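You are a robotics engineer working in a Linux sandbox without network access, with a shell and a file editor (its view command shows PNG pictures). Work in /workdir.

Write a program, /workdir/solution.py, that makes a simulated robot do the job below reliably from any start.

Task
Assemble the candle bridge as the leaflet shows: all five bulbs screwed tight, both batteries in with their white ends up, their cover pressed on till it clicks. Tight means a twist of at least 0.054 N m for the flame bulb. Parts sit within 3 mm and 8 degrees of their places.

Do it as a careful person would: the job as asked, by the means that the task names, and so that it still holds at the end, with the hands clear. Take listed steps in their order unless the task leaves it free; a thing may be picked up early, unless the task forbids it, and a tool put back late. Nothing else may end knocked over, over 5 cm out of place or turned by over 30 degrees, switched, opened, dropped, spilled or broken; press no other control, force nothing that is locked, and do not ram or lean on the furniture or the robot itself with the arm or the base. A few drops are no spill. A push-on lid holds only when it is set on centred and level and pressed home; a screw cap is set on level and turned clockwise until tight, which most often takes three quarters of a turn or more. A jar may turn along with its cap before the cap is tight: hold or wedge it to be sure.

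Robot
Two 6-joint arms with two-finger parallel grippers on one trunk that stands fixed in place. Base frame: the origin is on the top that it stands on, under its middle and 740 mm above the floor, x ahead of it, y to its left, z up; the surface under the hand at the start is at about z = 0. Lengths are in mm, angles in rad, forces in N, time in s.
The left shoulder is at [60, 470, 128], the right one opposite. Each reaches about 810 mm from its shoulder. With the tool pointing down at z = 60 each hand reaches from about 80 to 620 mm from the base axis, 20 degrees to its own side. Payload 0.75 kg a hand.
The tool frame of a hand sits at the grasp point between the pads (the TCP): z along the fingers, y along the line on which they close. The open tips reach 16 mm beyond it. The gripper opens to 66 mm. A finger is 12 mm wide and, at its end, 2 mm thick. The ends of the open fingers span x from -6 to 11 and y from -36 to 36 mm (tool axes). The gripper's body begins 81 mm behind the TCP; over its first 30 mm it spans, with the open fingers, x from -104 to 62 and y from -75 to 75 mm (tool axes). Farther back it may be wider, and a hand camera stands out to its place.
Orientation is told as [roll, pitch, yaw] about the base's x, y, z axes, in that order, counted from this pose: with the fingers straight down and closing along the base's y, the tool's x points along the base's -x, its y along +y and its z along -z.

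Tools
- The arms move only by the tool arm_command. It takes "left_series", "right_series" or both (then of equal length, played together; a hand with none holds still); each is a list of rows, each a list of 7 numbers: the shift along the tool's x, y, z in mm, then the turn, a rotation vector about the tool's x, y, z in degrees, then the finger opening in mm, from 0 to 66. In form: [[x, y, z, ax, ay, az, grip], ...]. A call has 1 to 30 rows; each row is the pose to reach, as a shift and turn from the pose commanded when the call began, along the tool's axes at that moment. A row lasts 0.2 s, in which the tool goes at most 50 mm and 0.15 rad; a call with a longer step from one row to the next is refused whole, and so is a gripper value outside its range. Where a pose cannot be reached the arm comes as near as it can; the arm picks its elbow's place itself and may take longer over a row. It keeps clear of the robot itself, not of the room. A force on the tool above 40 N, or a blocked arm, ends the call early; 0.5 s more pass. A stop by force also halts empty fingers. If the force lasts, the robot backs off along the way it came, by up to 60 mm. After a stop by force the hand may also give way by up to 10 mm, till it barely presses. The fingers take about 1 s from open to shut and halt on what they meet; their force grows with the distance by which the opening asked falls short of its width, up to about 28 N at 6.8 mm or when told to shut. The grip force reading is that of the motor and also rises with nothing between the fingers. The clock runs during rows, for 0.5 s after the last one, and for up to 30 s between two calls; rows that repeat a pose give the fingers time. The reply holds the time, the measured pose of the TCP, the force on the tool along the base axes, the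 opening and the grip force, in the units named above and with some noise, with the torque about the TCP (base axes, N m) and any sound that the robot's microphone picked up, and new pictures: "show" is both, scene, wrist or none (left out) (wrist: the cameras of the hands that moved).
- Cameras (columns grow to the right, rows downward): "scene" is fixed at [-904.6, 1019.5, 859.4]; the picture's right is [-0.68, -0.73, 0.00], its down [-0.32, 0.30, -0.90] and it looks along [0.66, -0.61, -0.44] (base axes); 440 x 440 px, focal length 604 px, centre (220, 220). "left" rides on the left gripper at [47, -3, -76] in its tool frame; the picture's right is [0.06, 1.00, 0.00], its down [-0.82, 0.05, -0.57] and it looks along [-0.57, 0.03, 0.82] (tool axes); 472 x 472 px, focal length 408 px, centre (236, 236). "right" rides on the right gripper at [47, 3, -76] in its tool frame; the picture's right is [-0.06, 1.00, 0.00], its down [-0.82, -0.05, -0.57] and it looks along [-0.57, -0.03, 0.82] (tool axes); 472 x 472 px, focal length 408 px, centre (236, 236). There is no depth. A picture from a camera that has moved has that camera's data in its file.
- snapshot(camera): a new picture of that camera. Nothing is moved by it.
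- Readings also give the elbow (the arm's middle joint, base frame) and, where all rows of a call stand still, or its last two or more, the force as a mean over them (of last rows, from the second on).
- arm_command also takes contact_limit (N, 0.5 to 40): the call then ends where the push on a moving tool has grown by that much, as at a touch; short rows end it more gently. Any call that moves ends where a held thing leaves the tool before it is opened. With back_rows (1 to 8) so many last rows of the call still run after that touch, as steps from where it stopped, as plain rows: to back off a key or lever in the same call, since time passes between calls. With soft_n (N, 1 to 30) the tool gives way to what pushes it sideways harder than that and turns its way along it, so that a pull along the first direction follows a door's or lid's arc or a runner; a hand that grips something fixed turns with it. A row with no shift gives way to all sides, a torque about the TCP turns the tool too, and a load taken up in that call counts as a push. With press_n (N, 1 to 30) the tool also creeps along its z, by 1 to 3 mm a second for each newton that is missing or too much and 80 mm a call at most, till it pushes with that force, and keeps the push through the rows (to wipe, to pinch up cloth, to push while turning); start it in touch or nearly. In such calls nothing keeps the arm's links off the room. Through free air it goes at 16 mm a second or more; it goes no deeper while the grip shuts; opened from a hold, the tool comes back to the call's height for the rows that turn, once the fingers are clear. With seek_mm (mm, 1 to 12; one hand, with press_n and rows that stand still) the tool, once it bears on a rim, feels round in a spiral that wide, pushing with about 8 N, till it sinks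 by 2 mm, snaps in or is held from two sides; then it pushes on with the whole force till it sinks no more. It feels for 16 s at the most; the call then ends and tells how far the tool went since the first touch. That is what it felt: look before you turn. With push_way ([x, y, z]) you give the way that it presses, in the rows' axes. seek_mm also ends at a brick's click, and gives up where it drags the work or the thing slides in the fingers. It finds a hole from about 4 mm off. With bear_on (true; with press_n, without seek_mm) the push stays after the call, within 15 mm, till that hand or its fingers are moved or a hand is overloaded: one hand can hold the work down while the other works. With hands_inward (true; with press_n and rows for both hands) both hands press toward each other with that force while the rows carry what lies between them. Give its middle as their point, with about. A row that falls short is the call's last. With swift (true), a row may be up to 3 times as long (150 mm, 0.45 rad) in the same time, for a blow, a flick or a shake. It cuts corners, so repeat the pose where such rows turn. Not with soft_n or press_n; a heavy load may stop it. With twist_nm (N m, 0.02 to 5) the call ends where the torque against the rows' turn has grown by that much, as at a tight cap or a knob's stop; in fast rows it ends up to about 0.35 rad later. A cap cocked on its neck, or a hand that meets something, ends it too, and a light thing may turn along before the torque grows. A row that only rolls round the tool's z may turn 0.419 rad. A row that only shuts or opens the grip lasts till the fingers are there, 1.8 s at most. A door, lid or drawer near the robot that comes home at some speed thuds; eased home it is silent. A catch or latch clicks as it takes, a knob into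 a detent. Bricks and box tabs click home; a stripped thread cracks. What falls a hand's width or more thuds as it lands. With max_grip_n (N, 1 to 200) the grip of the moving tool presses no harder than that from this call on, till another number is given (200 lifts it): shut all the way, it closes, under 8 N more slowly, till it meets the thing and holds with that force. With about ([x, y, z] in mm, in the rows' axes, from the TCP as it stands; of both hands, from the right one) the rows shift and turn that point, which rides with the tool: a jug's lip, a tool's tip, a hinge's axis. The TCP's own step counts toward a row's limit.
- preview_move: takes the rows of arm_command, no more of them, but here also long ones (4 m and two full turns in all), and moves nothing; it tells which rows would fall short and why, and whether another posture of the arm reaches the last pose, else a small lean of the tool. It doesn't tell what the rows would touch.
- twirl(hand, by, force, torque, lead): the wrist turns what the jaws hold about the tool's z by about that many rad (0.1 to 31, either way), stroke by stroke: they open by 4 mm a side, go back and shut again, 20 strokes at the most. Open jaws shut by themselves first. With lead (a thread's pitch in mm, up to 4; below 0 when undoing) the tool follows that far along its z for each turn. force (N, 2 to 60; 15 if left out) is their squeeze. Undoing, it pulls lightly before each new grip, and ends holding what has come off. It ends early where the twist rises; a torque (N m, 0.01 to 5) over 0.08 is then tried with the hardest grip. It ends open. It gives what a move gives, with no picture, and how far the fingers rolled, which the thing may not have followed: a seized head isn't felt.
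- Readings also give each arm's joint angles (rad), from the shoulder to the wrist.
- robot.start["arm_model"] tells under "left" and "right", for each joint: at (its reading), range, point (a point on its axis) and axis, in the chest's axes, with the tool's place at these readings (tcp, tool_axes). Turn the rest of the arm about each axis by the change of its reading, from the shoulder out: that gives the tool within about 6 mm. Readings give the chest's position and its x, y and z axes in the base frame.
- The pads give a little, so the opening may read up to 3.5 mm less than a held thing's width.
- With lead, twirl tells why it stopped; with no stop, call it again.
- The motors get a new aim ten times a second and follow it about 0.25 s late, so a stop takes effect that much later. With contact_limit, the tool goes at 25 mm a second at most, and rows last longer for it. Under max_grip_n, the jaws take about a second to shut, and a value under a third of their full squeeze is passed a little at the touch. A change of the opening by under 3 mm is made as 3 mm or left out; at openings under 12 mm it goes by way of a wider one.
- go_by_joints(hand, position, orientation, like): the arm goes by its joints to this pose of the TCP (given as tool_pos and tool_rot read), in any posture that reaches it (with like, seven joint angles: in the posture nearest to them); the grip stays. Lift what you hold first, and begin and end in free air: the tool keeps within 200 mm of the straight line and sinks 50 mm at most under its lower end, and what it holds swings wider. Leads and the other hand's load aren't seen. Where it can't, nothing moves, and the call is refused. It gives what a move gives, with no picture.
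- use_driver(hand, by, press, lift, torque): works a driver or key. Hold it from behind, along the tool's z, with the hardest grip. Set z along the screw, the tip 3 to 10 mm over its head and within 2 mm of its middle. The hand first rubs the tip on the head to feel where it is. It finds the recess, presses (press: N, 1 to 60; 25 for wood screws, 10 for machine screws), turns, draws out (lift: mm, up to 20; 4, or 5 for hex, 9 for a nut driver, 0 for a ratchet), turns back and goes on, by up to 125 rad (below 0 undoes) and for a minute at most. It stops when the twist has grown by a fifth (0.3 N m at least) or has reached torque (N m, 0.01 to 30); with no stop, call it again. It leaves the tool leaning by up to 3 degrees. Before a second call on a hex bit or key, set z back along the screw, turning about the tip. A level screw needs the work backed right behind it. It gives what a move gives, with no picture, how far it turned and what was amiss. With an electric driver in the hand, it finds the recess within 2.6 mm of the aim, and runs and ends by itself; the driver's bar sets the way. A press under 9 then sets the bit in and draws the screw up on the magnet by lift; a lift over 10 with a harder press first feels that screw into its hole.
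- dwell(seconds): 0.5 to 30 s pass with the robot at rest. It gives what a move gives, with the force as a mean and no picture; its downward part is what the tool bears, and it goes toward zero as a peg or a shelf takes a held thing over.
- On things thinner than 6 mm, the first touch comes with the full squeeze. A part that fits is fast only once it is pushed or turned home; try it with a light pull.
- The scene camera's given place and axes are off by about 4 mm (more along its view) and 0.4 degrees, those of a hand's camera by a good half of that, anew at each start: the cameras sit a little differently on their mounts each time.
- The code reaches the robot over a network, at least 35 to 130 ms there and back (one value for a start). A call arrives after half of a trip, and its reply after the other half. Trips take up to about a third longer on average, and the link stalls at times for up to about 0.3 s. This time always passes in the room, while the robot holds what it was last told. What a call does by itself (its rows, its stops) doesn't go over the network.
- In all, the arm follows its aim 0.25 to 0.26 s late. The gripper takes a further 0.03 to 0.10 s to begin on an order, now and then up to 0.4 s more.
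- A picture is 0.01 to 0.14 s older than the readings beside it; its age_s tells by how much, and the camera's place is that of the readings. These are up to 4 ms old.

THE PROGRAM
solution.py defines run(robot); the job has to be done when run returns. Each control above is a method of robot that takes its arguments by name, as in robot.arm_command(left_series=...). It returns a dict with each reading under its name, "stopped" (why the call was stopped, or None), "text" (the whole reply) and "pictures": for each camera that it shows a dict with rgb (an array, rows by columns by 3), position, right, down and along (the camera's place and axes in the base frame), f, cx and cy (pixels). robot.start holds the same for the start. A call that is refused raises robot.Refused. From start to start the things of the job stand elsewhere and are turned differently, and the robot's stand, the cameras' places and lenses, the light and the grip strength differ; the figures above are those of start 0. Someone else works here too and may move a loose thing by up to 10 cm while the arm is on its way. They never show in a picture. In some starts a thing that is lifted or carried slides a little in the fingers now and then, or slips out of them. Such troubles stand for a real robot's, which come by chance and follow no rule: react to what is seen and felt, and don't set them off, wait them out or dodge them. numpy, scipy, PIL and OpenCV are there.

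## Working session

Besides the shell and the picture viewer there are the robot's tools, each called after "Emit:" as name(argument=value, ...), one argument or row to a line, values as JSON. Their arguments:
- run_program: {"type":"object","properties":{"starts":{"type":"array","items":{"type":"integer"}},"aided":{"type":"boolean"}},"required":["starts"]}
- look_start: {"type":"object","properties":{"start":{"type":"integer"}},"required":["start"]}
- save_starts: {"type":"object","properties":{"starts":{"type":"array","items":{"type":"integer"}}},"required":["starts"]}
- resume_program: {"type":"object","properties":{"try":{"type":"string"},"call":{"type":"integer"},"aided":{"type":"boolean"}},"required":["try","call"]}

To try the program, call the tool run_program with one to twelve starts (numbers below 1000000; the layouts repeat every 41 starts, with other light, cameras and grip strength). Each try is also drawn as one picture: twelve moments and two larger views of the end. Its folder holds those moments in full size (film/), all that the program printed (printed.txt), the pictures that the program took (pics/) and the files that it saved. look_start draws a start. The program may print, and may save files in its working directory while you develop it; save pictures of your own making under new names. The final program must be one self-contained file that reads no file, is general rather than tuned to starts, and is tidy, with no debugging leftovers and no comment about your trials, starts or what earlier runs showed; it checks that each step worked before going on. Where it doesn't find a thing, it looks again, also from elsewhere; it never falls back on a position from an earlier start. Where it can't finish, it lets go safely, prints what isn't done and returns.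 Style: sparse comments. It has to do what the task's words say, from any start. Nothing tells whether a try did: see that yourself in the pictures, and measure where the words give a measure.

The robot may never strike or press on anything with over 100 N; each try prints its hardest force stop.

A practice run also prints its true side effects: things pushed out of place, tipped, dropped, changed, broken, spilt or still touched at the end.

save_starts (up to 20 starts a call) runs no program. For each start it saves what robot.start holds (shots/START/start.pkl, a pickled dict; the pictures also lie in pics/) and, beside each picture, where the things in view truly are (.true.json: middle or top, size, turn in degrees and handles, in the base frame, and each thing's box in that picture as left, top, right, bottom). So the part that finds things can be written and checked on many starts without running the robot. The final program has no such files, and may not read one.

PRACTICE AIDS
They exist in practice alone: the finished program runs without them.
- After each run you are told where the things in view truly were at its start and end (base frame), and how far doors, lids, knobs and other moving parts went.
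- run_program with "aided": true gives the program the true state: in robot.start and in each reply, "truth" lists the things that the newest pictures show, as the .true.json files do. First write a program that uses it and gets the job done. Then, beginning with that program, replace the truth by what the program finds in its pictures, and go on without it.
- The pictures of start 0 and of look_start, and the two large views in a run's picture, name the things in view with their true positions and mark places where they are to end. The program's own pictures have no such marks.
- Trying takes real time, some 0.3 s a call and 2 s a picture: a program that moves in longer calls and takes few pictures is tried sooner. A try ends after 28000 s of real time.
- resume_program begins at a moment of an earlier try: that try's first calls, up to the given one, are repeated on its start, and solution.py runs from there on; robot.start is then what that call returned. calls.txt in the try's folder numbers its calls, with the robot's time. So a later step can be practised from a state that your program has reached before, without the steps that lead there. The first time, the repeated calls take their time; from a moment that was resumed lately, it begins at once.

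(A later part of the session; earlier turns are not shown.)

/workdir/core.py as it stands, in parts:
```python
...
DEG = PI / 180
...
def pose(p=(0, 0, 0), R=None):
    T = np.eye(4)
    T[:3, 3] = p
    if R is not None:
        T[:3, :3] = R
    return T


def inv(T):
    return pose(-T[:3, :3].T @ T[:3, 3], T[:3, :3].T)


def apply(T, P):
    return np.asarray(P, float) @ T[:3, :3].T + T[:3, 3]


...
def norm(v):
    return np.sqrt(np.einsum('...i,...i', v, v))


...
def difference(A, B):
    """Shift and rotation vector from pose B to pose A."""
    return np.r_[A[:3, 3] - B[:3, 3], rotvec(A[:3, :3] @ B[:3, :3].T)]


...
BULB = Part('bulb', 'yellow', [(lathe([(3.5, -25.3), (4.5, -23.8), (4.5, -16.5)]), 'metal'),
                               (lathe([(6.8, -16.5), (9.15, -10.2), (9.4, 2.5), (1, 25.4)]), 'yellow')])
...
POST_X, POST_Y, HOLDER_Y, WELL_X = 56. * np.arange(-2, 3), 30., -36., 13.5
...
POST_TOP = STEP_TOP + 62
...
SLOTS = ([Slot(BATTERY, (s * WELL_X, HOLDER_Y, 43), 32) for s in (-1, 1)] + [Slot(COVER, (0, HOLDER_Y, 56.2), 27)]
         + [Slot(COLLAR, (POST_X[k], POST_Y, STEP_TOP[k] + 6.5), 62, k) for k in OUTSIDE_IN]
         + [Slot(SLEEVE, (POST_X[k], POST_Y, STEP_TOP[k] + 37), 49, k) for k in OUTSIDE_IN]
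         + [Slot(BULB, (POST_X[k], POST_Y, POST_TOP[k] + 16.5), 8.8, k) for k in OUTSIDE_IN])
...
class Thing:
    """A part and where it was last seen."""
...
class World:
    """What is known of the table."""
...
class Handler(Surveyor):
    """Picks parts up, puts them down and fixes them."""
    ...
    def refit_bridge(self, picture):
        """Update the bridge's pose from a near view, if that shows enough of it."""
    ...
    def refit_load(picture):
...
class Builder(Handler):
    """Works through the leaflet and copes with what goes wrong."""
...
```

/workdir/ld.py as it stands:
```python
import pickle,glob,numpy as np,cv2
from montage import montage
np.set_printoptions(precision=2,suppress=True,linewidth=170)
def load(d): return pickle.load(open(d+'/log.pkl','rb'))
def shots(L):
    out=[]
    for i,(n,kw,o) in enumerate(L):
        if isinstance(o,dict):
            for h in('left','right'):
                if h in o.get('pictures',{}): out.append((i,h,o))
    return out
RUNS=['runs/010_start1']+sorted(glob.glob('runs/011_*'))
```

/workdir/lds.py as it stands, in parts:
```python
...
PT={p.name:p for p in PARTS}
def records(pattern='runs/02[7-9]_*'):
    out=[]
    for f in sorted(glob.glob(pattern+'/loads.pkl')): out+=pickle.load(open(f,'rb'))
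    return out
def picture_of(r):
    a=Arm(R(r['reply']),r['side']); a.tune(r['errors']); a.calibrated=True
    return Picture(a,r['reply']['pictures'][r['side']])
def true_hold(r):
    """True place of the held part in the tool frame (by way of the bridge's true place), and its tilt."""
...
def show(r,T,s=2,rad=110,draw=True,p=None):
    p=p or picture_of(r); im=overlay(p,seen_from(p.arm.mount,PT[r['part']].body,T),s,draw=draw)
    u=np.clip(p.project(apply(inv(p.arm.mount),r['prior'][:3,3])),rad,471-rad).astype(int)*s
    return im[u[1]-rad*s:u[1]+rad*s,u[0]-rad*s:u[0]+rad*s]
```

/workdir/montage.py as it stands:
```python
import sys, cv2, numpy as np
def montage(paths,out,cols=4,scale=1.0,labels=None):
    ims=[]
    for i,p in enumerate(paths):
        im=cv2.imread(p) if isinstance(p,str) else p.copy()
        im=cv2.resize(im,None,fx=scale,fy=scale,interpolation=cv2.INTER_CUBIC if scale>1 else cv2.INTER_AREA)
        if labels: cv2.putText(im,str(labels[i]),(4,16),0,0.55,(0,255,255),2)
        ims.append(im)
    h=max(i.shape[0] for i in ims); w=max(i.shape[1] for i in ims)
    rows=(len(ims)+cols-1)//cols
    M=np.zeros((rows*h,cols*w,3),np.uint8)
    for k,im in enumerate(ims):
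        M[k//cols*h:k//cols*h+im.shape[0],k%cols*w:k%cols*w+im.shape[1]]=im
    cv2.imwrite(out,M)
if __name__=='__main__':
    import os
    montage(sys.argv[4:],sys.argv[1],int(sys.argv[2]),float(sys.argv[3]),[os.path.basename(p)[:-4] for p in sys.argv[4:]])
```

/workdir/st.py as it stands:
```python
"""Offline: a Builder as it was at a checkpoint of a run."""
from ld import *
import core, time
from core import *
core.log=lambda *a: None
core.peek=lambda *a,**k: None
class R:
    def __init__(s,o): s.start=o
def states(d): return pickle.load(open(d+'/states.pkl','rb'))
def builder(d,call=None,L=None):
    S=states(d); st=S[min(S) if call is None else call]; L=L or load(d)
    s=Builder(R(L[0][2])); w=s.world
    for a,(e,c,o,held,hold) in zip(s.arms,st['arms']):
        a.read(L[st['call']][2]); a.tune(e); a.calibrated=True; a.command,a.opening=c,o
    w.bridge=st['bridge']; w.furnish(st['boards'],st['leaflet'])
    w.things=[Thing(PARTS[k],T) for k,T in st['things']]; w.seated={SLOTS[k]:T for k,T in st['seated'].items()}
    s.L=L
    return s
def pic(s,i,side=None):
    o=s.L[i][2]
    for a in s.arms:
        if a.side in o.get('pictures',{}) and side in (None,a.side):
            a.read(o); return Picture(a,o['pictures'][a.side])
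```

```bash
cd /workdir && cat o1.txt; cat > tl.py <<'EOF'
from lds import *
import sys
Rr=records(); S=[]
for i,r in enumerate(Rr):
    if r['part'] not in sys.argv[1:]: continue
    t=true_hold(r); p=picture_of(r); a=p.arm; a.held=Thing(PT[r['part']],pose()); a.hold=r['prior'].copy()
    sc=[]; core.log=lambda *x: sc.append(x)
    try: Handler.refit_load(p)
    except Trouble as e: print(i,e)
    s=float(sc[0][0].split()[1]); d=difference(a.hold,r['prior']); W=r['tool']@a.hold; S.append(s)
    if s<.7 or norm(d[:3])>2 or norm(d[3:])>.07 or (t and 2.6<norm(a.hold[:3,3]-t[0])<12):
        print(i,r['part'],r['run'][9:],r['call'],'lean %.0f'%(r['lean']/DEG),'sc',s,sc[0][1],'moved',d[:3].round(1),'%.0f'%(d[4]/DEG),'fit-true',t and (a.hold[:3,3]-t[0]).round(1),'tilt %.0f'%(np.arccos(abs(W[2,2]))/DEG),t and t[1])
print(len(S),np.mean(S))
EOF
python3 tl.py collar sleeve battery cover > o0.txt & python3 tl.py bulb; wait; cat o0.txt
```

```text
31 bulb start10 355 lean 0 sc 0.51 61 moved [2.1 0.1 0.7] -1 fit-true [1.7 0.2 1.5] tilt 3 1
32 bulb start10 359 lean 0 sc 0.9 64 moved [-1.6 -0.2  0.4] 1 fit-true [ 2.4  4.6 -0.3] tilt 3 4
71 bulb start11 523 lean 0 sc 0.74 65 moved [ 0.4 -0.1 -0.8] -0 fit-true [ 1.3 -0.9 -2.3] tilt 1 0
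104 bulb start12 380 lean 0 sc 0.62 68 moved [ 0.3 -0.2  0.4] 1 fit-true [ 0.5 -0.7 -0.7] tilt 1 0
107 bulb start12 448 lean 0 sc 0.62 59 moved [ 0.9 -0.5 -0.8] -5 fit-true [ 1.5  1.1 -1.5] tilt 4 0
113 bulb start12 562 lean 38 sc 0.88 48 moved [ 0.8 -0.1 -1.7] -9 fit-true None tilt 9 None
152 bulb start13 355 lean 0 sc 0.69 75 moved [ 0.8 -0.2 -0.9] -1 fit-true [ 0.5  0.9 -0.7] tilt 1 0
155 bulb start13 406 lean 0 sc 0.69 66 moved [ 0.9 -0.2 -0.6] 0 fit-true [-1.1 -0.  -0.7] tilt 1 0
202 bulb start14 604 lean 10 sc 0.61 50 moved [ 1.8  0.1 -2.3] 1 fit-true [ 2.2 -0.2 -3.3] tilt 1 0
203 bulb start14 606 lean 10 sc 0.56 48 moved [-3.9 -0.3 -1.2] 3 fit-true [ 3.1 -2.4 -0.8] tilt 3 6
204 bulb start14 612 lean 10 sc 0.6 51 moved [-0.9  0.5  0.2] 6 fit-true [ 0.6  0.4 -0.4] tilt 6 6
206 bulb start14 622 lean 10 sc 0.6 52 moved [ 1.1 -0.4 -0.4] 1 fit-true [ 1.5 -0.7 -1.9] tilt 2 0
207 bulb start14 624 lean 10 sc 0.81 50 moved [-3.1 -0.1 -0.8] -3 fit-true [ 4.9 -1.2 -0.7] tilt 3 3
209 bulb start14 634 lean 10 sc 0.61 51 moved [ 1.3 -0.1 -1.4] 1 fit-true [ 2.7  0.  -2.4] tilt 1 0
241 bulb start3 350 lean 0 sc 0.69 63 moved [-0.4 -0.1  1. ] 1 fit-true None tilt 0 None
248 bulb start3 520 lean -135 sc 0.81 98 moved [0.1 0.  0.3] 1 fit-true [ 0.9 -0.8 -3.1] tilt 89 91
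249 bulb start3 534 lean 38 sc 0.85 46 moved [ 0.3 -0.1 -0.1] 5 fit-true [ 1.7  1.2 -0. ] tilt 5 0
85 0.7859999999999998
10 collar start10 145 lean 20 sc 0.69 323 moved [ 0.1 -0.1  0. ] 4 fit-true [ 0.2  0.8 -0.5] tilt 4 0
14 collar start10 184 lean 20 sc 0.94 327 moved [-1.8  0.   3.9] -3 fit-true [-0.  -0.3 -0.3] tilt 3 2
42 collar start11 153 lean -10 sc 0.81 361 moved [ 0.8 -0.  -2.6] -0 fit-true [0.7 0.8 0.4] tilt 0 0
47 collar start11 205 lean 10 sc 0.85 265 moved [ 2.7 -0.2  0.1] 24 fit-true [ 0.1  1.4 -0.5] tilt 24 26
80 collar start12 135 lean -10 sc 0.82 368 moved [ 2.1  0.  -3.3] 0 fit-true [ 1.   0.1 -0.6] tilt 1 0
122 battery start13 66 lean -90 sc 0.89 127 moved [-0.1  0.1 -0.2] 2 fit-true [ 2.   2.8 -1.5] tilt 88 90
129 collar start13 140 lean -10 sc 0.84 350 moved [ 0.1  0.1 -0.4] 1 fit-true [-1.3 -1.3 -2.5] tilt 1 1
131 collar start13 157 lean 10 sc 0.84 259 moved [-0.6 -0.   0.7] -0 fit-true [-2.  -0.1  1.8] tilt 0 0
135 collar start13 206 lean 0 sc 0.64 308 moved [-0.8  0.1  0.4] -2 fit-true [-0.6 -0.1  0.2] tilt 2 1
136 collar start13 207 lean 0 sc 0.64 319 moved [ 0.4 -0.1 -0.8] 0 fit-true [-1.3 -0.7 -0. ] tilt 1 2
142 sleeve start13 270 lean -10 sc 0.96 159 moved [ 0.1 -0.   0.5] 0 fit-true [-1.2  1.2 -2.4] tilt 0 1
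160 battery start14 88 lean 38 sc 0.76 52 moved [ 0.6 -0.1 -0.9] -0 fit-true [ 2.8  0.3 -2.4] tilt 1 1
173 collar start14 207 lean 10 sc 0.97 348 moved [ 3.7 -0.2 -1.7] -1 fit-true [ 0.2 -0.3 -1.7] tilt 1 1
176 collar start14 244 lean 0 sc 0.57 346 moved [-0.4  0.   1. ] -1 fit-true [ 0.2  0.7 -0. ] tilt 1 0
177 collar start14 245 lean 0 sc 0.57 348 moved [ 0.6 -0.  -1.1] 1 fit-true [-0.8  0.1  0.6] tilt 1 2
220 collar start3 143 lean 10 sc 0.84 258 moved [ 0.1 -0.   0.1] -1 fit-true [ 1.4 -1.8 -1.5] tilt 1 0
225 collar start3 182 lean 20 sc 0.92 333 moved [ 0.1  0.  -1.5] -4 fit-true [ 0.9  0.5 -0.6] tilt 4 4
167 0.8894610778443115
```

```bash
cd /workdir && sleep 45; cat o1.txt; cat > t.py <<'EOF'
from lds import *
Rr=[r for r in records() if r['part']=='bulb']
for k,r in enumerate(Rr):
    W=inv(r['bridge'])@r['tool']@r['prior']; c=np.argmin(abs(POST_X-W[0,3])); h=W[2,3]-POST_TOP[c]-16.5
    if h<13 and abs(W[1,3]-POST_Y)<9:
        p=picture_of(r); a=p.arm; a.held=Thing(BULB,pose()); a.hold=r['prior']
        s=Builder.__new__(Builder); s.world=w=World(); w.bridge=r['bridge']; w.seated={SLOTS[k]:T for k,T in r['seated'].items()}
        try: s.refit_bridge(p)
        except Trouble: print('lost')
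        W2=inv(w.bridge)@r['tool']@r['prior']
        t=[t for t in r['reply']['truth'] if t['name']=='flame bulb' and norm(np.array(t['centre'])-(r['tool']@r['prior'])[:3,3])<20]
        print(r['run'][9:],r['call'],'lean %.0f'%(r['lean']/DEG),'reading %.1f seen %.1f'%(h,W2[2,3]-POST_TOP[c]-16.5),'true',t and t[0]['centre'][2]-POST_TOP[c]-17,t and t[0]['tilt'],(apply(W2,(0,0,-25.3))[:2]-(POST_X[c],POST_Y)).round(1))
EOF
python3 t.py
```

```text
runs/027_start15 52 734 740
start10 301 lean 0 reading 4.9 seen 5.3 true [] [] [ 0.3 -0.1]
start10 355 lean 0 reading 4.2 seen 3.7 true 4.0 1 [-0.9 -0.5]
start11 338 lean 0 reading 4.8 seen 4.7 true [] [] [ 0.2 -0. ]
start11 396 lean 0 reading 4.9 seen 5.2 true 4.0 0 [0.4 0.3]
start11 471 lean 0 reading 3.7 seen 4.8 true 3.0 0 [0.3 0.1]
start11 523 lean 0 reading 5.0 seen 4.4 true 3.0 0 [0.  0.8]
start12 326 lean 0 reading 4.1 seen 4.9 true [] [] [0.1 0.6]
start12 380 lean 0 reading 4.8 seen 4.8 true 3.0 0 [-0.2 -0.8]
start12 448 lean 0 reading 4.0 seen 4.0 true 3.0 0 [0.7 1.4]
start12 499 lean 0 reading 5.4 seen 5.7 true 4.0 0 [-0.3 -0.4]
start12 566 lean 38 reading 5.8 seen 5.6 true [] [] [ 0.2 -0. ]
start12 591 lean 38 reading 5.1 seen 4.9 true [] [] [1. 2.]
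start13 355 lean 0 reading 3.5 seen 4.0 true 3.0 0 [ 0.3 -0.3]
start13 406 lean 0 reading 3.6 seen 4.3 true 3.0 0 [ 0.3 -1.3]
start14 371 lean 0 reading 4.5 seen 4.9 true [] [] [1.  0.3]
start14 421 lean 0 reading 4.7 seen 5.3 true 4.0 0 [ 0.1 -0.4]
start14 493 lean 0 reading 4.6 seen 4.7 true [] [] [0.3 0.1]
start14 546 lean 0 reading 5.6 seen 5.4 true 4.0 0 [ 0.2 -0.4]
start14 604 lean 10 reading 5.5 seen 5.5 true 4.0 0 [ 0.7 -0.2]
start14 622 lean 10 reading 6.0 seen 5.9 true 4.0 0 [0.6 0.3]
start14 634 lean 10 reading 5.7 seen 5.5 true 4.0 0 [0.6 0.2]
start15 370 lean 0 reading 4.7 seen 5.1 true [] [] [0.1 0.9]
start15 426 lean 0 reading 4.6 seen 5.1 true [] [] [ 0.2 -0.3]
start15 497 lean 0 reading 4.3 seen 4.7 true 3.0 0 [ 0.2 -0.2]
start15 548 lean 0 reading 3.8 seen 3.5 true 3.0 0 [0.4 0.1]
start15 599 lean 45 reading 6.3 seen 6.3 true 8.0 14 [-0.5 -2.4]
start15 605 lean 45 reading 5.4 seen 5.5 true 8.0 14 [-0.6 -1.6]
start15 612 lean 45 reading 6.2 seen 6.3 true 8.0 18 [-1.6 -2. ]
start15 625 lean 45 reading 5.4 seen 5.3 true 5.0 28 [ 2.2 -5.5]
start15 632 lean 45 reading 4.5 seen 4.6 true 5.0 32 [-1. -0.]
start3 296 lean 0 reading 4.8 seen 5.6 true [] [] [ 0.1 -0.5]
start3 350 lean 0 reading 4.5 seen 5.0 true [] [] [ 0.2 -0.6]
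start3 412 lean 0 reading 4.8 seen 5.1 true 3.0 0 [0.1 0.2]
start3 459 lean 38 reading 5.7 seen 5.9 true 4.0 0 [-0.2  0.3]
start3 540 lean 38 reading 4.7 seen 4.4 true 4.0 0 [ 0.  -0.5]
```

```bash
cd /workdir && cat > t.py <<'EOF'
from lds import *
Rr=[r for r in records('runs/027_start15') if r['part']=='bulb' and r['call']>580]
ims=[]
for k,r in enumerate(Rr[:4]):
    t=true_hold(r); p=picture_of(r); a=p.arm; a.held=Thing(BULB,pose()); a.hold=Rr[0]['prior'].copy()
    core.log=print; Handler.refit_load(p)
    print(r['call'],'lean %.0f'%(r['lean']/DEG),t,r['prior'][:3,3],['%.0f'%(np.arccos(abs((r['tool']@X)[2,2]))/DEG) for X in (r['prior'],r['hold'],a.hold)])
    if k<2: ims+=[show(r,r['prior'],draw=False,rad=85),show(r,Rr[0]['prior'],rad=85),show(r,r['hold'],rad=85),show(r,a.hold,rad=85)]
montage(ims,'v/m.png',4)
EOF
python3 t.py; grep -n -A4 "SLOT 17" runs/027_start15/dbg.txt | cut -c1-150
```

```text
    load 0.72 52 [-0.03  0.    1.34 -0.01  0.29 -0.02]
593 lean 45 (array([ 4.59, -0.19, 10.45]), 0) [4.68 0.   8.35] ['0', '12', '0']
    load 0.77 53 [-0.12 -0.01  1.13 -0.2   0.19 -0.22]
594 lean 45 (array([ 4.16, -1.05, 10.79]), 12) [ 4.64 -0.57 11.28] ['0', '2', '12']
    load 0.84 54 [-0.28 -0.06  1.36 -0.01 -0.41 -0.01]
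599 lean 45 (array([ 4.22, -0.81, 10.49]), 14) [ 3.76 -0.2  12.78] ['1', '1', '14']
    load 0.75 54 [-0.17 -0.05  1.24  0.08 -0.25  0.1 ]
601 lean 45 (array([ 3.83, -0.99, 10.11]), 14) [ 3.25 -0.17 13.93] ['0', '1', '14']
371:SLOT 17 bulb
372-  pick bulb right [ 182.89 -181.64   17.68] up -0.03 lean 45 cost 9.78 score 0.78 81 [ 2.38 -0.06  0.6   0.05  0.39 -0.43]
373-    at [-0.78  0.23  0.19  0.08  0.2  -0.29]
374-    grip 17.6 17.0
375-    load 0.64 50 [-0.05 -0.57  2.92 -0.17 12.42  0.05]
```

View /workdir/v/m.png

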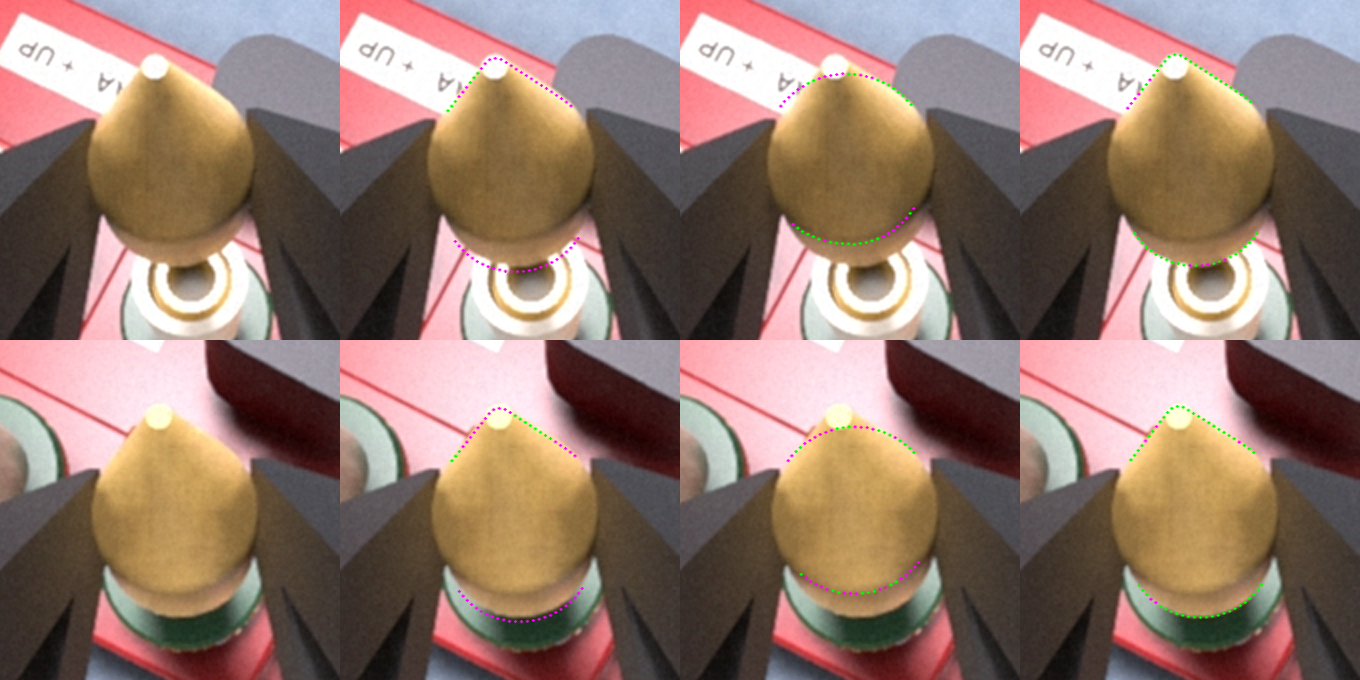

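```bash
cd /workdir && cat > tr.py <<'EOF'
"""Trace of a run: python3 tr.py run first last [name]"""
from ld import *
import sys
L=load('runs/'+sys.argv[1]); name=sys.argv[4] if len(sys.argv)>4 else None
for i in range(int(sys.argv[2]),min(int(sys.argv[3])+1,len(L))):
    n,kw,o=L[i]; h='left' if 'left_series' in kw else 'right'
    if not isinstance(o,dict): print(i,o); continue
    tr=[(t['centre'],t['tilt']) for t in o.get('truth',[]) if name and name in t['name'] and np.linalg.norm(np.array(t['centre'])-o[h+'_tool_pos'])<(int(sys.argv[5]) if len(sys.argv)>5 else 80)] if o.get('pictures') else ''
    print(i,h[0],len(kw[h+'_series']),np.round(o[h+'_tool_pos']).astype(int),'q6 %.2f'%o[h+'_joint angles'][6],'w',o[h+'_grip_width'],o.get('heard') or '',(o['stopped'] or '')[:60],'PIC' if o.get('pictures') else '',tr)
EOF
python3 tr.py 027_start13 402 410 bulb; grep -n "CHECKPOINT" runs/027_start15/dbg.txt | sed -n 6,9p | tr '\n' ' '; sed -n 117,137p runs/027_start15/dbg.txt | cut -c1-140 | sed 's/  */ /g'
```

```text
402 r 6 [140 -93 121] q6 -0.47 w 17.6    
403 r 1 [140 -94 121] q6 -0.47 w 17.6    
404 r 8 [139 -93 120] q6 2.04 w 17.6    
405 r 2 [139 -93 120] q6 2.67 w 17.6    
406 r 1 [139 -93 120] q6 2.68 w 17.6   PIC [([137.0, -91.0, 112.0], 0)]
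407 r 8 [140 -94 140] q6 2.68 w 17.8    
408 l 1 [267 365 232] q6 0.39 w 29.0    
409 l 1 [268 365 232] q6 0.39 w 39.0    
410 r 14 [142 -93 224] q6 2.68 w 0.0 thud stopped in row 14 (right hand): the held thing left the tool  
114:CHECKPOINT 138 146:CHECKPOINT 184 163:CHECKPOINT 202 186:CHECKPOINT 258  at [-0.07 0.78 -1.11 -0.29 -0.07 -0.05]
 grip 38.0 17.8
 load 0.69 191 [ 0.13 0. 1.22 -0.1 3.99 0.17]
 bridge 0.81 746 [ 0.56 -0.25 -0.03 0.03 -0.05 -0.05]
 load 0.72 185 [-2.62 0.29 3.21 -0.44 1.18 -0.05]
 bridge 0.84 729 [ 0.14 -0.13 0.27 -0. 0. -0.05]
 down 10 [ 0.78 -0.02 -1.19 0.41 -0.14 0.01]
 down 5 [ 1.55 -0.68 1.75 0.25 0.46 0.5 ]
 down -4.5 [-0.02 -2.09 4.09 0.07 -0.19 0.03] [ 4.1 -11.4 -3. ]
 down -8 [ 1.1 -2.37 3.89 -0.08 -0.61 -0.15] [ 12.2 -30.4 4.7]
 down 31.0 [ 2.45 -3.67 25.1 -2.42 -1.41 -0.14] [-3.1 5.4 6.9]
STOP left stopped in row 11 (left hand): the held thing left the tool; the commanded pose is now the measured one [-0.5 3.1 -1.4]
TROUBLE stopped in row 11 (left hand): the held thing left the tool; the commanded pose is now the measured one move
lead collar [299.5 -45.25 98.07]
 pick collar left [206.64 471.82 14.77] up 1.00 lean 20 cost 10.49 score 0.98 172 [ 0.32 0.45 0.3 -0.01 -0.01 -3.12]
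 at [-0.92 -0.66 0.53 0.23 -0.39 -0.06]
 grip 37.8 18.4
 load 0.67 190 [0.01 0.08 1.37 0.8 3.19 0.06]
 bridge 0.83 772 [-0.4 1.36 -0.21 0.07 0.04 0.52]
 load 0.72 185 [-2.53 0.28 3.09 0.14 1.94 0.16]
 bridge 0.83 718 [ 0.29 -0.14 0.34 -0.07 -0.03 -0.02]
```

```bash
cd /workdir && wc -l src/* && cat src/g_handle.py
```

```text
   159 src/a_base.py
   147 src/b_shapes.py
   270 src/c_vision.py
   216 src/d_arm.py
   168 src/e_world.py
   105 src/e_xfind.py
   255 src/e_zplan.py
    98 src/f_survey.py
   320 src/g_handle.py
   175 src/h_build.py
    46 src/rec.py
     2 src/x_all.py
    18 src/x_close.py
    40 src/x_collect.py
     6 src/x_cover.py
    32 src/x_one.py
    23 src/x_screw.py
    10 src/x_step.py
  2090 total
# ---------------------------------------------------------------- handling

TRIES = (0, 0), (0, 0), (1, 0), (-1, 0), (0, 1), (0, -1)
SWAY = np.array([[0, 0, 0, np.sin(a), 1.3 * np.sin(1.5 * a), 2.5 * np.sin(a / 2)] for a in np.arange(1, 15).clip(0, 12) * PI / 3]) * DEG
SLIDES = [(0, 0, 0), (-1.5, -1, 0), (1.5, 1, 0), (0, 4, 0), (-4, 0, 0), (4, 0, 0), (0, -4, 0), (0, 9, 0), (-3, 0, .3), (3, 0, -.3)]
THREAD, PITCH = 4.7, 1.87


def tool_for(arm, goal, wish):
    """The tool's pose, near the wished turn, that brings the held part to its goal."""
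    R = wish @ arm.hold[:3, :3]
    R = swing(R[:, 2], goal[:3, 2]) @ R
    if not arm.held.part.round:
        R = goal[:3, :3] @ rz(PI * (R[:, 0] @ goal[:3, 0] < 0))
    return pose(goal[:3, 3], R) @ inv(arm.hold)


def is_tight(twists):
    """Whether the last readings show well over the twist asked for, beyond the wrist's own friction."""
    return sum(twists[-3:]) / 3 > .135 or sum(twists[-6:]) / 6 > .11


def load_mask(picture):
    arm = picture.arm
    return picture.mask([] if arm.held is None else moved(inv(arm.mount) @ arm.hold, arm.held.part.solids), 5)


class Handler(Surveyor):
    """Picks parts up, puts them down and fixes them."""

    def check(self, picture):
        """Forget the things that this picture no longer shows, and add the new ones."""
        world = self.world
        for thing in list(world.things):
            if picture.sees(apply(thing.pose, thing.part.points[::7]))[1].mean() > .7:
                hidden = cover_of(picture, world, thing, norm(picture.camera[:3, 3] - thing.at))
                total, count = filling(picture, thing.part.body, thing.pose, hidden)
                if count > 300 and total < .3 * count:
                    log('  gone', thing.part.name, thing.at, total / count)
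                    world.lose(thing)
        known = len(world.things)
        discover(world, self.recent + [picture], fresh=[picture])
        for thing in world.things[known:]:
            log('  new', thing.part.name, thing.at, thing.pose[2, 2], thing.score)

    def refit_bridge(self, picture):
        """Update the bridge's pose from a near view, if that shows enough of it."""
        world = self.world
        view = (picture, picture.camera, picture.hidden | load_mask(picture))
        flat = pose(world.bridge[:3, 3] * [1, 1, 0], rz(heading(world.bridge[:, 0])))
        starts = [shifted(flat, (x, y, 0)) for x, y in ((0, 0), (7, 0), (-7, 0), (0, 7), (0, -7))]
        fit = best_fit(world.body, flat, [view], [6, 6, .5, .002, .002, .05], starts, (16, 12, 8, 5, 3, 3), .5)
        log('    bridge %.2f' % fit.score, fit.count, difference(fit.pose, world.bridge) * [1, 1, 1, 57, 57, 57])
        peek(fit.score < .56, 'bridge', picture, seen_from(picture.camera, world.body, fit.pose), view[2])
        if fit.count < 60:
            return
        if fit.score < .42:
            world.bridge_lost = True
            raise Trouble('the bridge is not where it was')
        world.bridge = fit.pose

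    def refit(self, arm):
        """Update the poses of the part in the hand and of the bridge."""
        picture = arm.picture()
        self.refit_load(picture)
        self.refit_bridge(picture)

    @staticmethod
    def refit_load(picture):
        arm = picture.arm
        if arm.width < 8:
            raise Trouble('the part has slipped out')
        starts = [pose((x, 0, z), ry(turn)) @ arm.hold for x, z, turn in SLIDES]
        fit = best_fit(arm.held.part.body, arm.hold, [(picture, arm.mount, picture.hidden)], [3, .7, 2, .02, .1, .02], starts)
        log('    load %.2f' % fit.score, fit.count, difference(fit.pose, arm.hold) * [1, 1, 1, 57, 57, 57])
        peek(fit.score < .6, 'load', picture, seen_from(arm.mount, arm.held.part.body, fit.pose))
        if fit.score < .3:
            raise Trouble('the part has shifted in the hand')
        arm.hold = fit.pose

    def pick(self, plan):
        arm, world, thing = plan.target.arm, self.world, plan.thing
        part, G = thing.part, plan.grasp.at(plan.spin)
        thing.pose = plan.start
        thing.failed[arm, plan.grasp] += 1
        self.take_turn(arm)
        arm.opening = 66.
        self.travel(arm, arm.joints_for(backed(thing.pose @ G, STANDOFF)), rest=1, show='wrist')
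        picture = arm.picture()
        self.check(picture)
        fit = locate(world, part, thing.pose, [picture], thing)
        log('  pick', part.name, arm.side, thing.at, 'up %.2f' % thing.pose[2, 2], 'lean %.0f' % (plan.grasp.lean / DEG), 'cost', plan.cost, 'score', fit.score, fit.count, difference(fit.pose, thing.pose) * [1, 1, 1, 57, 57, 57])
        peek(fit.score < .6, 'pick', picture, seen_from(picture.camera, part.body, fit.pose))
        if thing not in world.things or fit.score < .4:
            world.lose(thing)
            raise Trouble('the %s is not where it was' % part.name)
        thing.pose = fit.pose
        T = thing.pose @ G
        if Site(world, arm, thing.pose, thing).rate(T, plan.opening, np.inf, 0) == np.inf:
            raise Trouble('the %s has to be taken another way' % part.name)
        arm.opening = plan.opening
        for distance in (26, 13):
            arm.move(backed(T, distance), 2.5 + distance / 4)
        for distance in (6, 0, 0, 0):
            error = arm.nudge(backed(T, distance), (0, 0, TIP))
            if not distance and error[2] < 1.2:
                break
        log('    at', error * [1, 1, 1, 57, 57, 57])
        arm.grip(0, SQUEEZE[part])
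        arm.hold = inv(arm.tool) @ thing.pose
        arm.hold[1, 3] = 0
        log('    grip', arm.width, arm.reply[arm.side + '_finger_force'])
        if abs(arm.width + 1.2 - plan.grasp.width) > 3:
            world.lose(thing)
            raise Trouble('the %s was missed' % part.name)
        arm.held, arm.grasp, arm.heard = thing, plan.grasp, ''
        world.things.remove(thing)
        arm.move(raised(arm.tool, 25), 5, 0, 0)

    def release(self, arm, rise=35):
        arm.relax()
        arm.grip(min(arm.width + 7.5, 66))
        arm.held = None
        if rise:
            arm.move(raised(arm.tool, rise), 6, show='wrist')

    def lay_down(self, site):
        arm, thing = site.arm, site.arm.held
        wish = (site.pose @ arm.grasp.at(site.best(arm.grasp)[1]))[:3, :3]
        log('  lay down', site.pose[:3, 3], site.pose[:3, 2])
        self.travel(arm, arm.joints_for(raised(tool_for(arm, site.pose, wish), 25)), rest=1, show='wrist')
        with contextlib.suppress(Trouble):
            self.refit_load(arm.picture())
        T = tool_for(arm, site.pose, wish)
        arm.move(raised(T, 9), 4)
        arm.nudge(raised(T, -2.5), arm.hold[:3, 3], learn=0)
        self.world.things.append(Thing(thing.part, site.pose))
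        self.release(arm)

    def insert(self, arm, slot):
        """Bring the held part down into its slot. Gives the tool's pose at which it sits."""
        world, tip = self.world, (0, 0, -slot.part.half)
        spin = Site(world, arm, world.bridge @ slot.pose, None, slot.entry + 10).best(arm.grasp)[1]
        if spin is None:
            raise Trouble('the hand cannot get at the place')
        wish = world.bridge @ slot.pose @ arm.grasp.at(spin)
        if slot.part is BULB and not arm.grasp.lean:
            start = plan_strokes(world, arm, slot)[0]
            wish = wish if start is None else start

        def over(height):
            return raised(tool_for(arm, world.bridge @ slot.pose, wish[:3, :3]), height)

        high = next((h for h in (42, 34, 26) if strain(arm, over(slot.entry + h)) < strain(arm, over(slot.entry)) + 1), 20)
        self.travel(arm, arm.joints_for(over(slot.entry + high)), rest=1, show='wrist')
        self.refit(arm)
        for aside in TRIES:
            arm.move(over(slot.entry + 16), 5, .7, show='wrist')
            self.refit(arm)
            T = shifted(over(0), np.r_[aside, 0])
            for height in (10, 5):
                error = arm.nudge(raised(T, slot.entry + height), apply(arm.hold, tip))
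                log('    down', height, error * [1, 1, 1, 57, 57, 57])
            for depth in (4.5, 8):
                error = arm.nudge(raised(T, slot.entry - depth), apply(arm.hold, tip), learn=0)
                log('    down', -depth, error * [1, 1, 1, 57, 57, 57], arm.force)
                if depth - error[2] > (2.4 if slot.part is BULB else 4):
                    if slot.part is not BULB or self.start_thread(arm, slot):
                        return T
                    break
            log('    STALLED')
            arm.move(raised(arm.tool, 28), 5, 0)
        raise Trouble('the %s does not go in' % slot.part.name)

    def lower(self, arm, slot, T):
        """Follow the part down to its seat."""
        for height in (slot.entry / 2, -3):
            arm.move(raised(T, height), 4, 0)
            log('    down', height, difference(arm.tool, raised(T, height)) * [1, 1, 1, 57, 57, 57], arm.force)
        if arm.tool[2, 3] - T[2, 3] > slot.entry - 10:
            raise Trouble('the %s is stuck' % slot.part.name)

    def press(self, arm, T):
        """Work the cover down over its neck with a swaying wrist, then push harder and harder till it clicks."""
        def push(force, sway):
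            height = arm.tool[2, 3] - T[2, 3]
            q = arm.joints_for(raised(T, np.clip(height, 0, 8)), arm.q)
            log('    press', force, sway, difference(arm.tool, T) * [1, 1, 1, 57, 57, 57], arm.force)
            if q is None or height < -6 or not arm.send(arm.pushing(q, force) + SWAY * sway):
                raise Trouble('the cover did not click')

        arm.move(raised(T, 15), 4, 0)
        arm.nudge(raised(T, 10), apply(arm.hold, (0, 0, -COVER.half)), learn=0)
        for force, sway in ((5, .3), (7, .6), (7, .9), (8, 1.2), (8, 1.5)):
            if arm.tool[2, 3] - T[2, 3] > 3.2:
                push(force, sway)
        for force in range(11, 36, 3):
            if 'snap' not in arm.heard:
                push(force, .3)
        if 'snap' not in arm.heard:
            raise Trouble('the cover did not click')

    def start_thread(self, arm, slot):
        """Tells whether the held bulb is in its socket; if the hand is upright, it gives the bulb its first turn."""
        if not arm.grasp.lean and norm(arm.hold[:2, 3]) < 1.6 and arm.hold[2, 2] < -np.cos(2.5 * DEG):
            arm.send([arm.pushing(arm.q, 2)])
            arm.roll(min(plan_strokes(self.world, arm, slot)[1], 3.2))
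        self.refit(arm)
        T = inv(self.world.bridge @ slot.pose) @ arm.tool @ arm.hold
        log('    thread', T[:3, 3], T[:2, 2] / DEG)
        return T[2, 3] < 6.6 and norm(apply(T, (0, 0, -BULB.half))[:2]) < 2

    def screw(self, arm, slot):
        """Turn the bulb stroke by stroke till the fingers slip on it under a twist well above the one asked for."""
        world = self.world
        if plan_strokes(world, arm, slot)[2] == np.inf:
            arm = min(self.arms, key=lambda other: plan_strokes(world, other, slot)[2])
        self.take_turn(arm)
        for _ in range(14):
            T, length, _ = plan_strokes(world, arm, slot)
            if T is None:
                raise Trouble('no hand can turn the bulb')
            arm.opening = BULB_OPENING
            if norm(difference(arm.tool, T)[:2]) > 5 or arm.tool[2, 2] > -.997:
                self.travel(arm, arm.joints_for(raised(T, 38)), rest=1, show='wrist')
                self.refit_bridge(arm.picture())
                arm.move(raised(plan_strokes(world, arm, slot)[0], 10), 5)
            arm.roll(arm.chain.sign * (arm.joints_for(T)[5] - arm.q[5]), show='wrist')
            self.refit_bridge(arm.picture())
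            T = pose(apply(world.bridge, slot.pose[:3, 3]) + UP * 6.5, T[:3, :3])
            for _ in range(4):
                error = difference(arm.tool, T)
                if norm(error[:2]) < 1 and abs(error[2]) < 2.5:
                    break
                arm.nudge(T, (0, 0, 5))
            arm.grip(0, SQUEEZE[BULB])
            if abs(arm.width - 17.4) > 2:
                raise Trouble('the bulb was missed')
            arm.send([arm.pushing(arm.q, 1.5)])
            z0 = difference(arm.tool, T)  #DEV
            twists, turned = [0.], 0.
            while turned < length - .1 and not is_tight(twists):
                turn = min(length - turned, 1.4 if twists[-1] < .085 else .2)
                arm.roll(turn)
                twists.append(arm.twist)
                turned += turn
            height = world.seated[slot][2, 3] - slot.pose[2, 3] - turned * PITCH / (2 * PI)
            world.seated[slot] = raised(slot.pose, max(height, 0) * (not is_tight(twists)))
            log('    stroke', z0[:3], difference(arm.tool, T)[:3], np.array(twists[1:]), turned, arm.width)
            arm.grip(BULB_OPENING)
            if is_tight(twists):
                arm.move(raised(arm.tool, 38), 6, show='wrist')
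                return arm
        raise Trouble('the bulb does not get tight')

    def height_of(self, slot, picture):
        """How far above its seat the slot's part is seen to be, or None if it is not seen there."""
        world, part, camera = self.world, slot.part, picture.camera
        T = world.bridge @ slot.pose
        solids = seen_from(camera, world.body, world.bridge)
        names = np.array(['any'] + [name for _, name in solids])[picture.paint(solids)[0]]
        covered = picture.mask(moved(inv(camera) @ T, part.solids)) & ~np.isin(names, ['hole'] + [name for _, name in part.solids])
        hidden = picture.hidden | (cv2.dilate(np.uint8(covered), np.ones((5, 5), np.uint8)) > 0)
        fit = best_fit(part.body, T, [(picture, camera, hidden)], [.6, .6, 6, .02, .02, .02], [raised(T, z) for z in (0, 5, 12)], enough=.6)
        total, count = filling(picture, part.body, fit.pose, hidden)
        log('    seen', part.name, '%.2f' % fit.score, fit.count, count, '%.2f' % (total / max(count, 1)), difference(fit.pose, T) * [1, 1, 1, 57, 57, 57])
        return fit.pose[2, 3] - T[2, 3] if fit.score > .3 and total > .3 * count else None

    def inspect(self, arm, slot):
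        """Make sure that the slot's part is seen on its seat, if need be from several sides."""
        world, picture = self.world, arm.picture()
        place = apply(world.bridge, slot.pose[:3, 3])
        for yaw in (None, 0, 1.3, -1.3):
            if yaw is not None:
                picture = self.look(arm, place, 170, yaw, -.1)
            self.refit_bridge(picture)
            height = self.height_of(slot, picture)
            if height is not None and height < 2.8:
                return
            log('NOTE not seen seated', height)
        del world.seated[slot]
        world.leads.append((slot.part, place))
        raise Trouble('the %s does not sit in its place' % slot.part.name)

    def haul(self):
        """Move the bridge to where both hands reach all of it, if that gains enough."""
        world = self.world
        arm, G, path, goal = plan_haul(world, self.arms)
        if awkwardness(goal) > awkwardness(world.bridge) - 2:
            return
        self.hauls += 1
        log('haul', arm.side, world.bridge[:2, 3], heading(world.bridge[:, 0]) / DEG, '->', goal[:2, 3], heading(goal[:, 0]) / DEG, 'height', path[-1][2, 3], awkwardness(world.bridge), awkwardness(goal))
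        self.take_turn(arm)
        arm.opening = 66.
        before = world.bridge
        self.travel(arm, arm.joints_for(raised(before @ G, OVER_POSTS)), rest=1, show='wrist')
        self.refit_bridge(arm.picture())
        if norm(difference(world.bridge, before) * [1, 1, 1, 0, 0, 150]) > 8:
            raise Trouble('the bridge has been moved')
        arm.move(raised(world.bridge @ G, 28), 8, show='wrist')
        self.refit_bridge(arm.picture())
        T = world.bridge @ G
        arm.move(raised(T, 12), 5)
        arm.move(T, 4)
        arm.grip(0, 200)
        log('    grip', arm.width)
        if abs(arm.width - 51.5) > 3:
            raise Trouble('the bridge was missed')
        G, world.bridge_lost = inv(world.bridge) @ arm.tool, True
        joints = [arm.joints_for(P @ G) for P in path]
        if not arm.follow([q for q in joints if q is not None], 0):
            raise Trouble(arm.reply['stopped'])
        log('    carried', difference(arm.tool, path[-1] @ G), arm.width)
        arm.move(raised(goal @ G, -1), 3, 0)
        arm.grip(66)
        world.bridge, world.bridge_lost = goal, False
        arm.move(raised(arm.tool, OVER_POSTS), 10, show='wrist')
        self.refit_bridge(arm.picture())
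```

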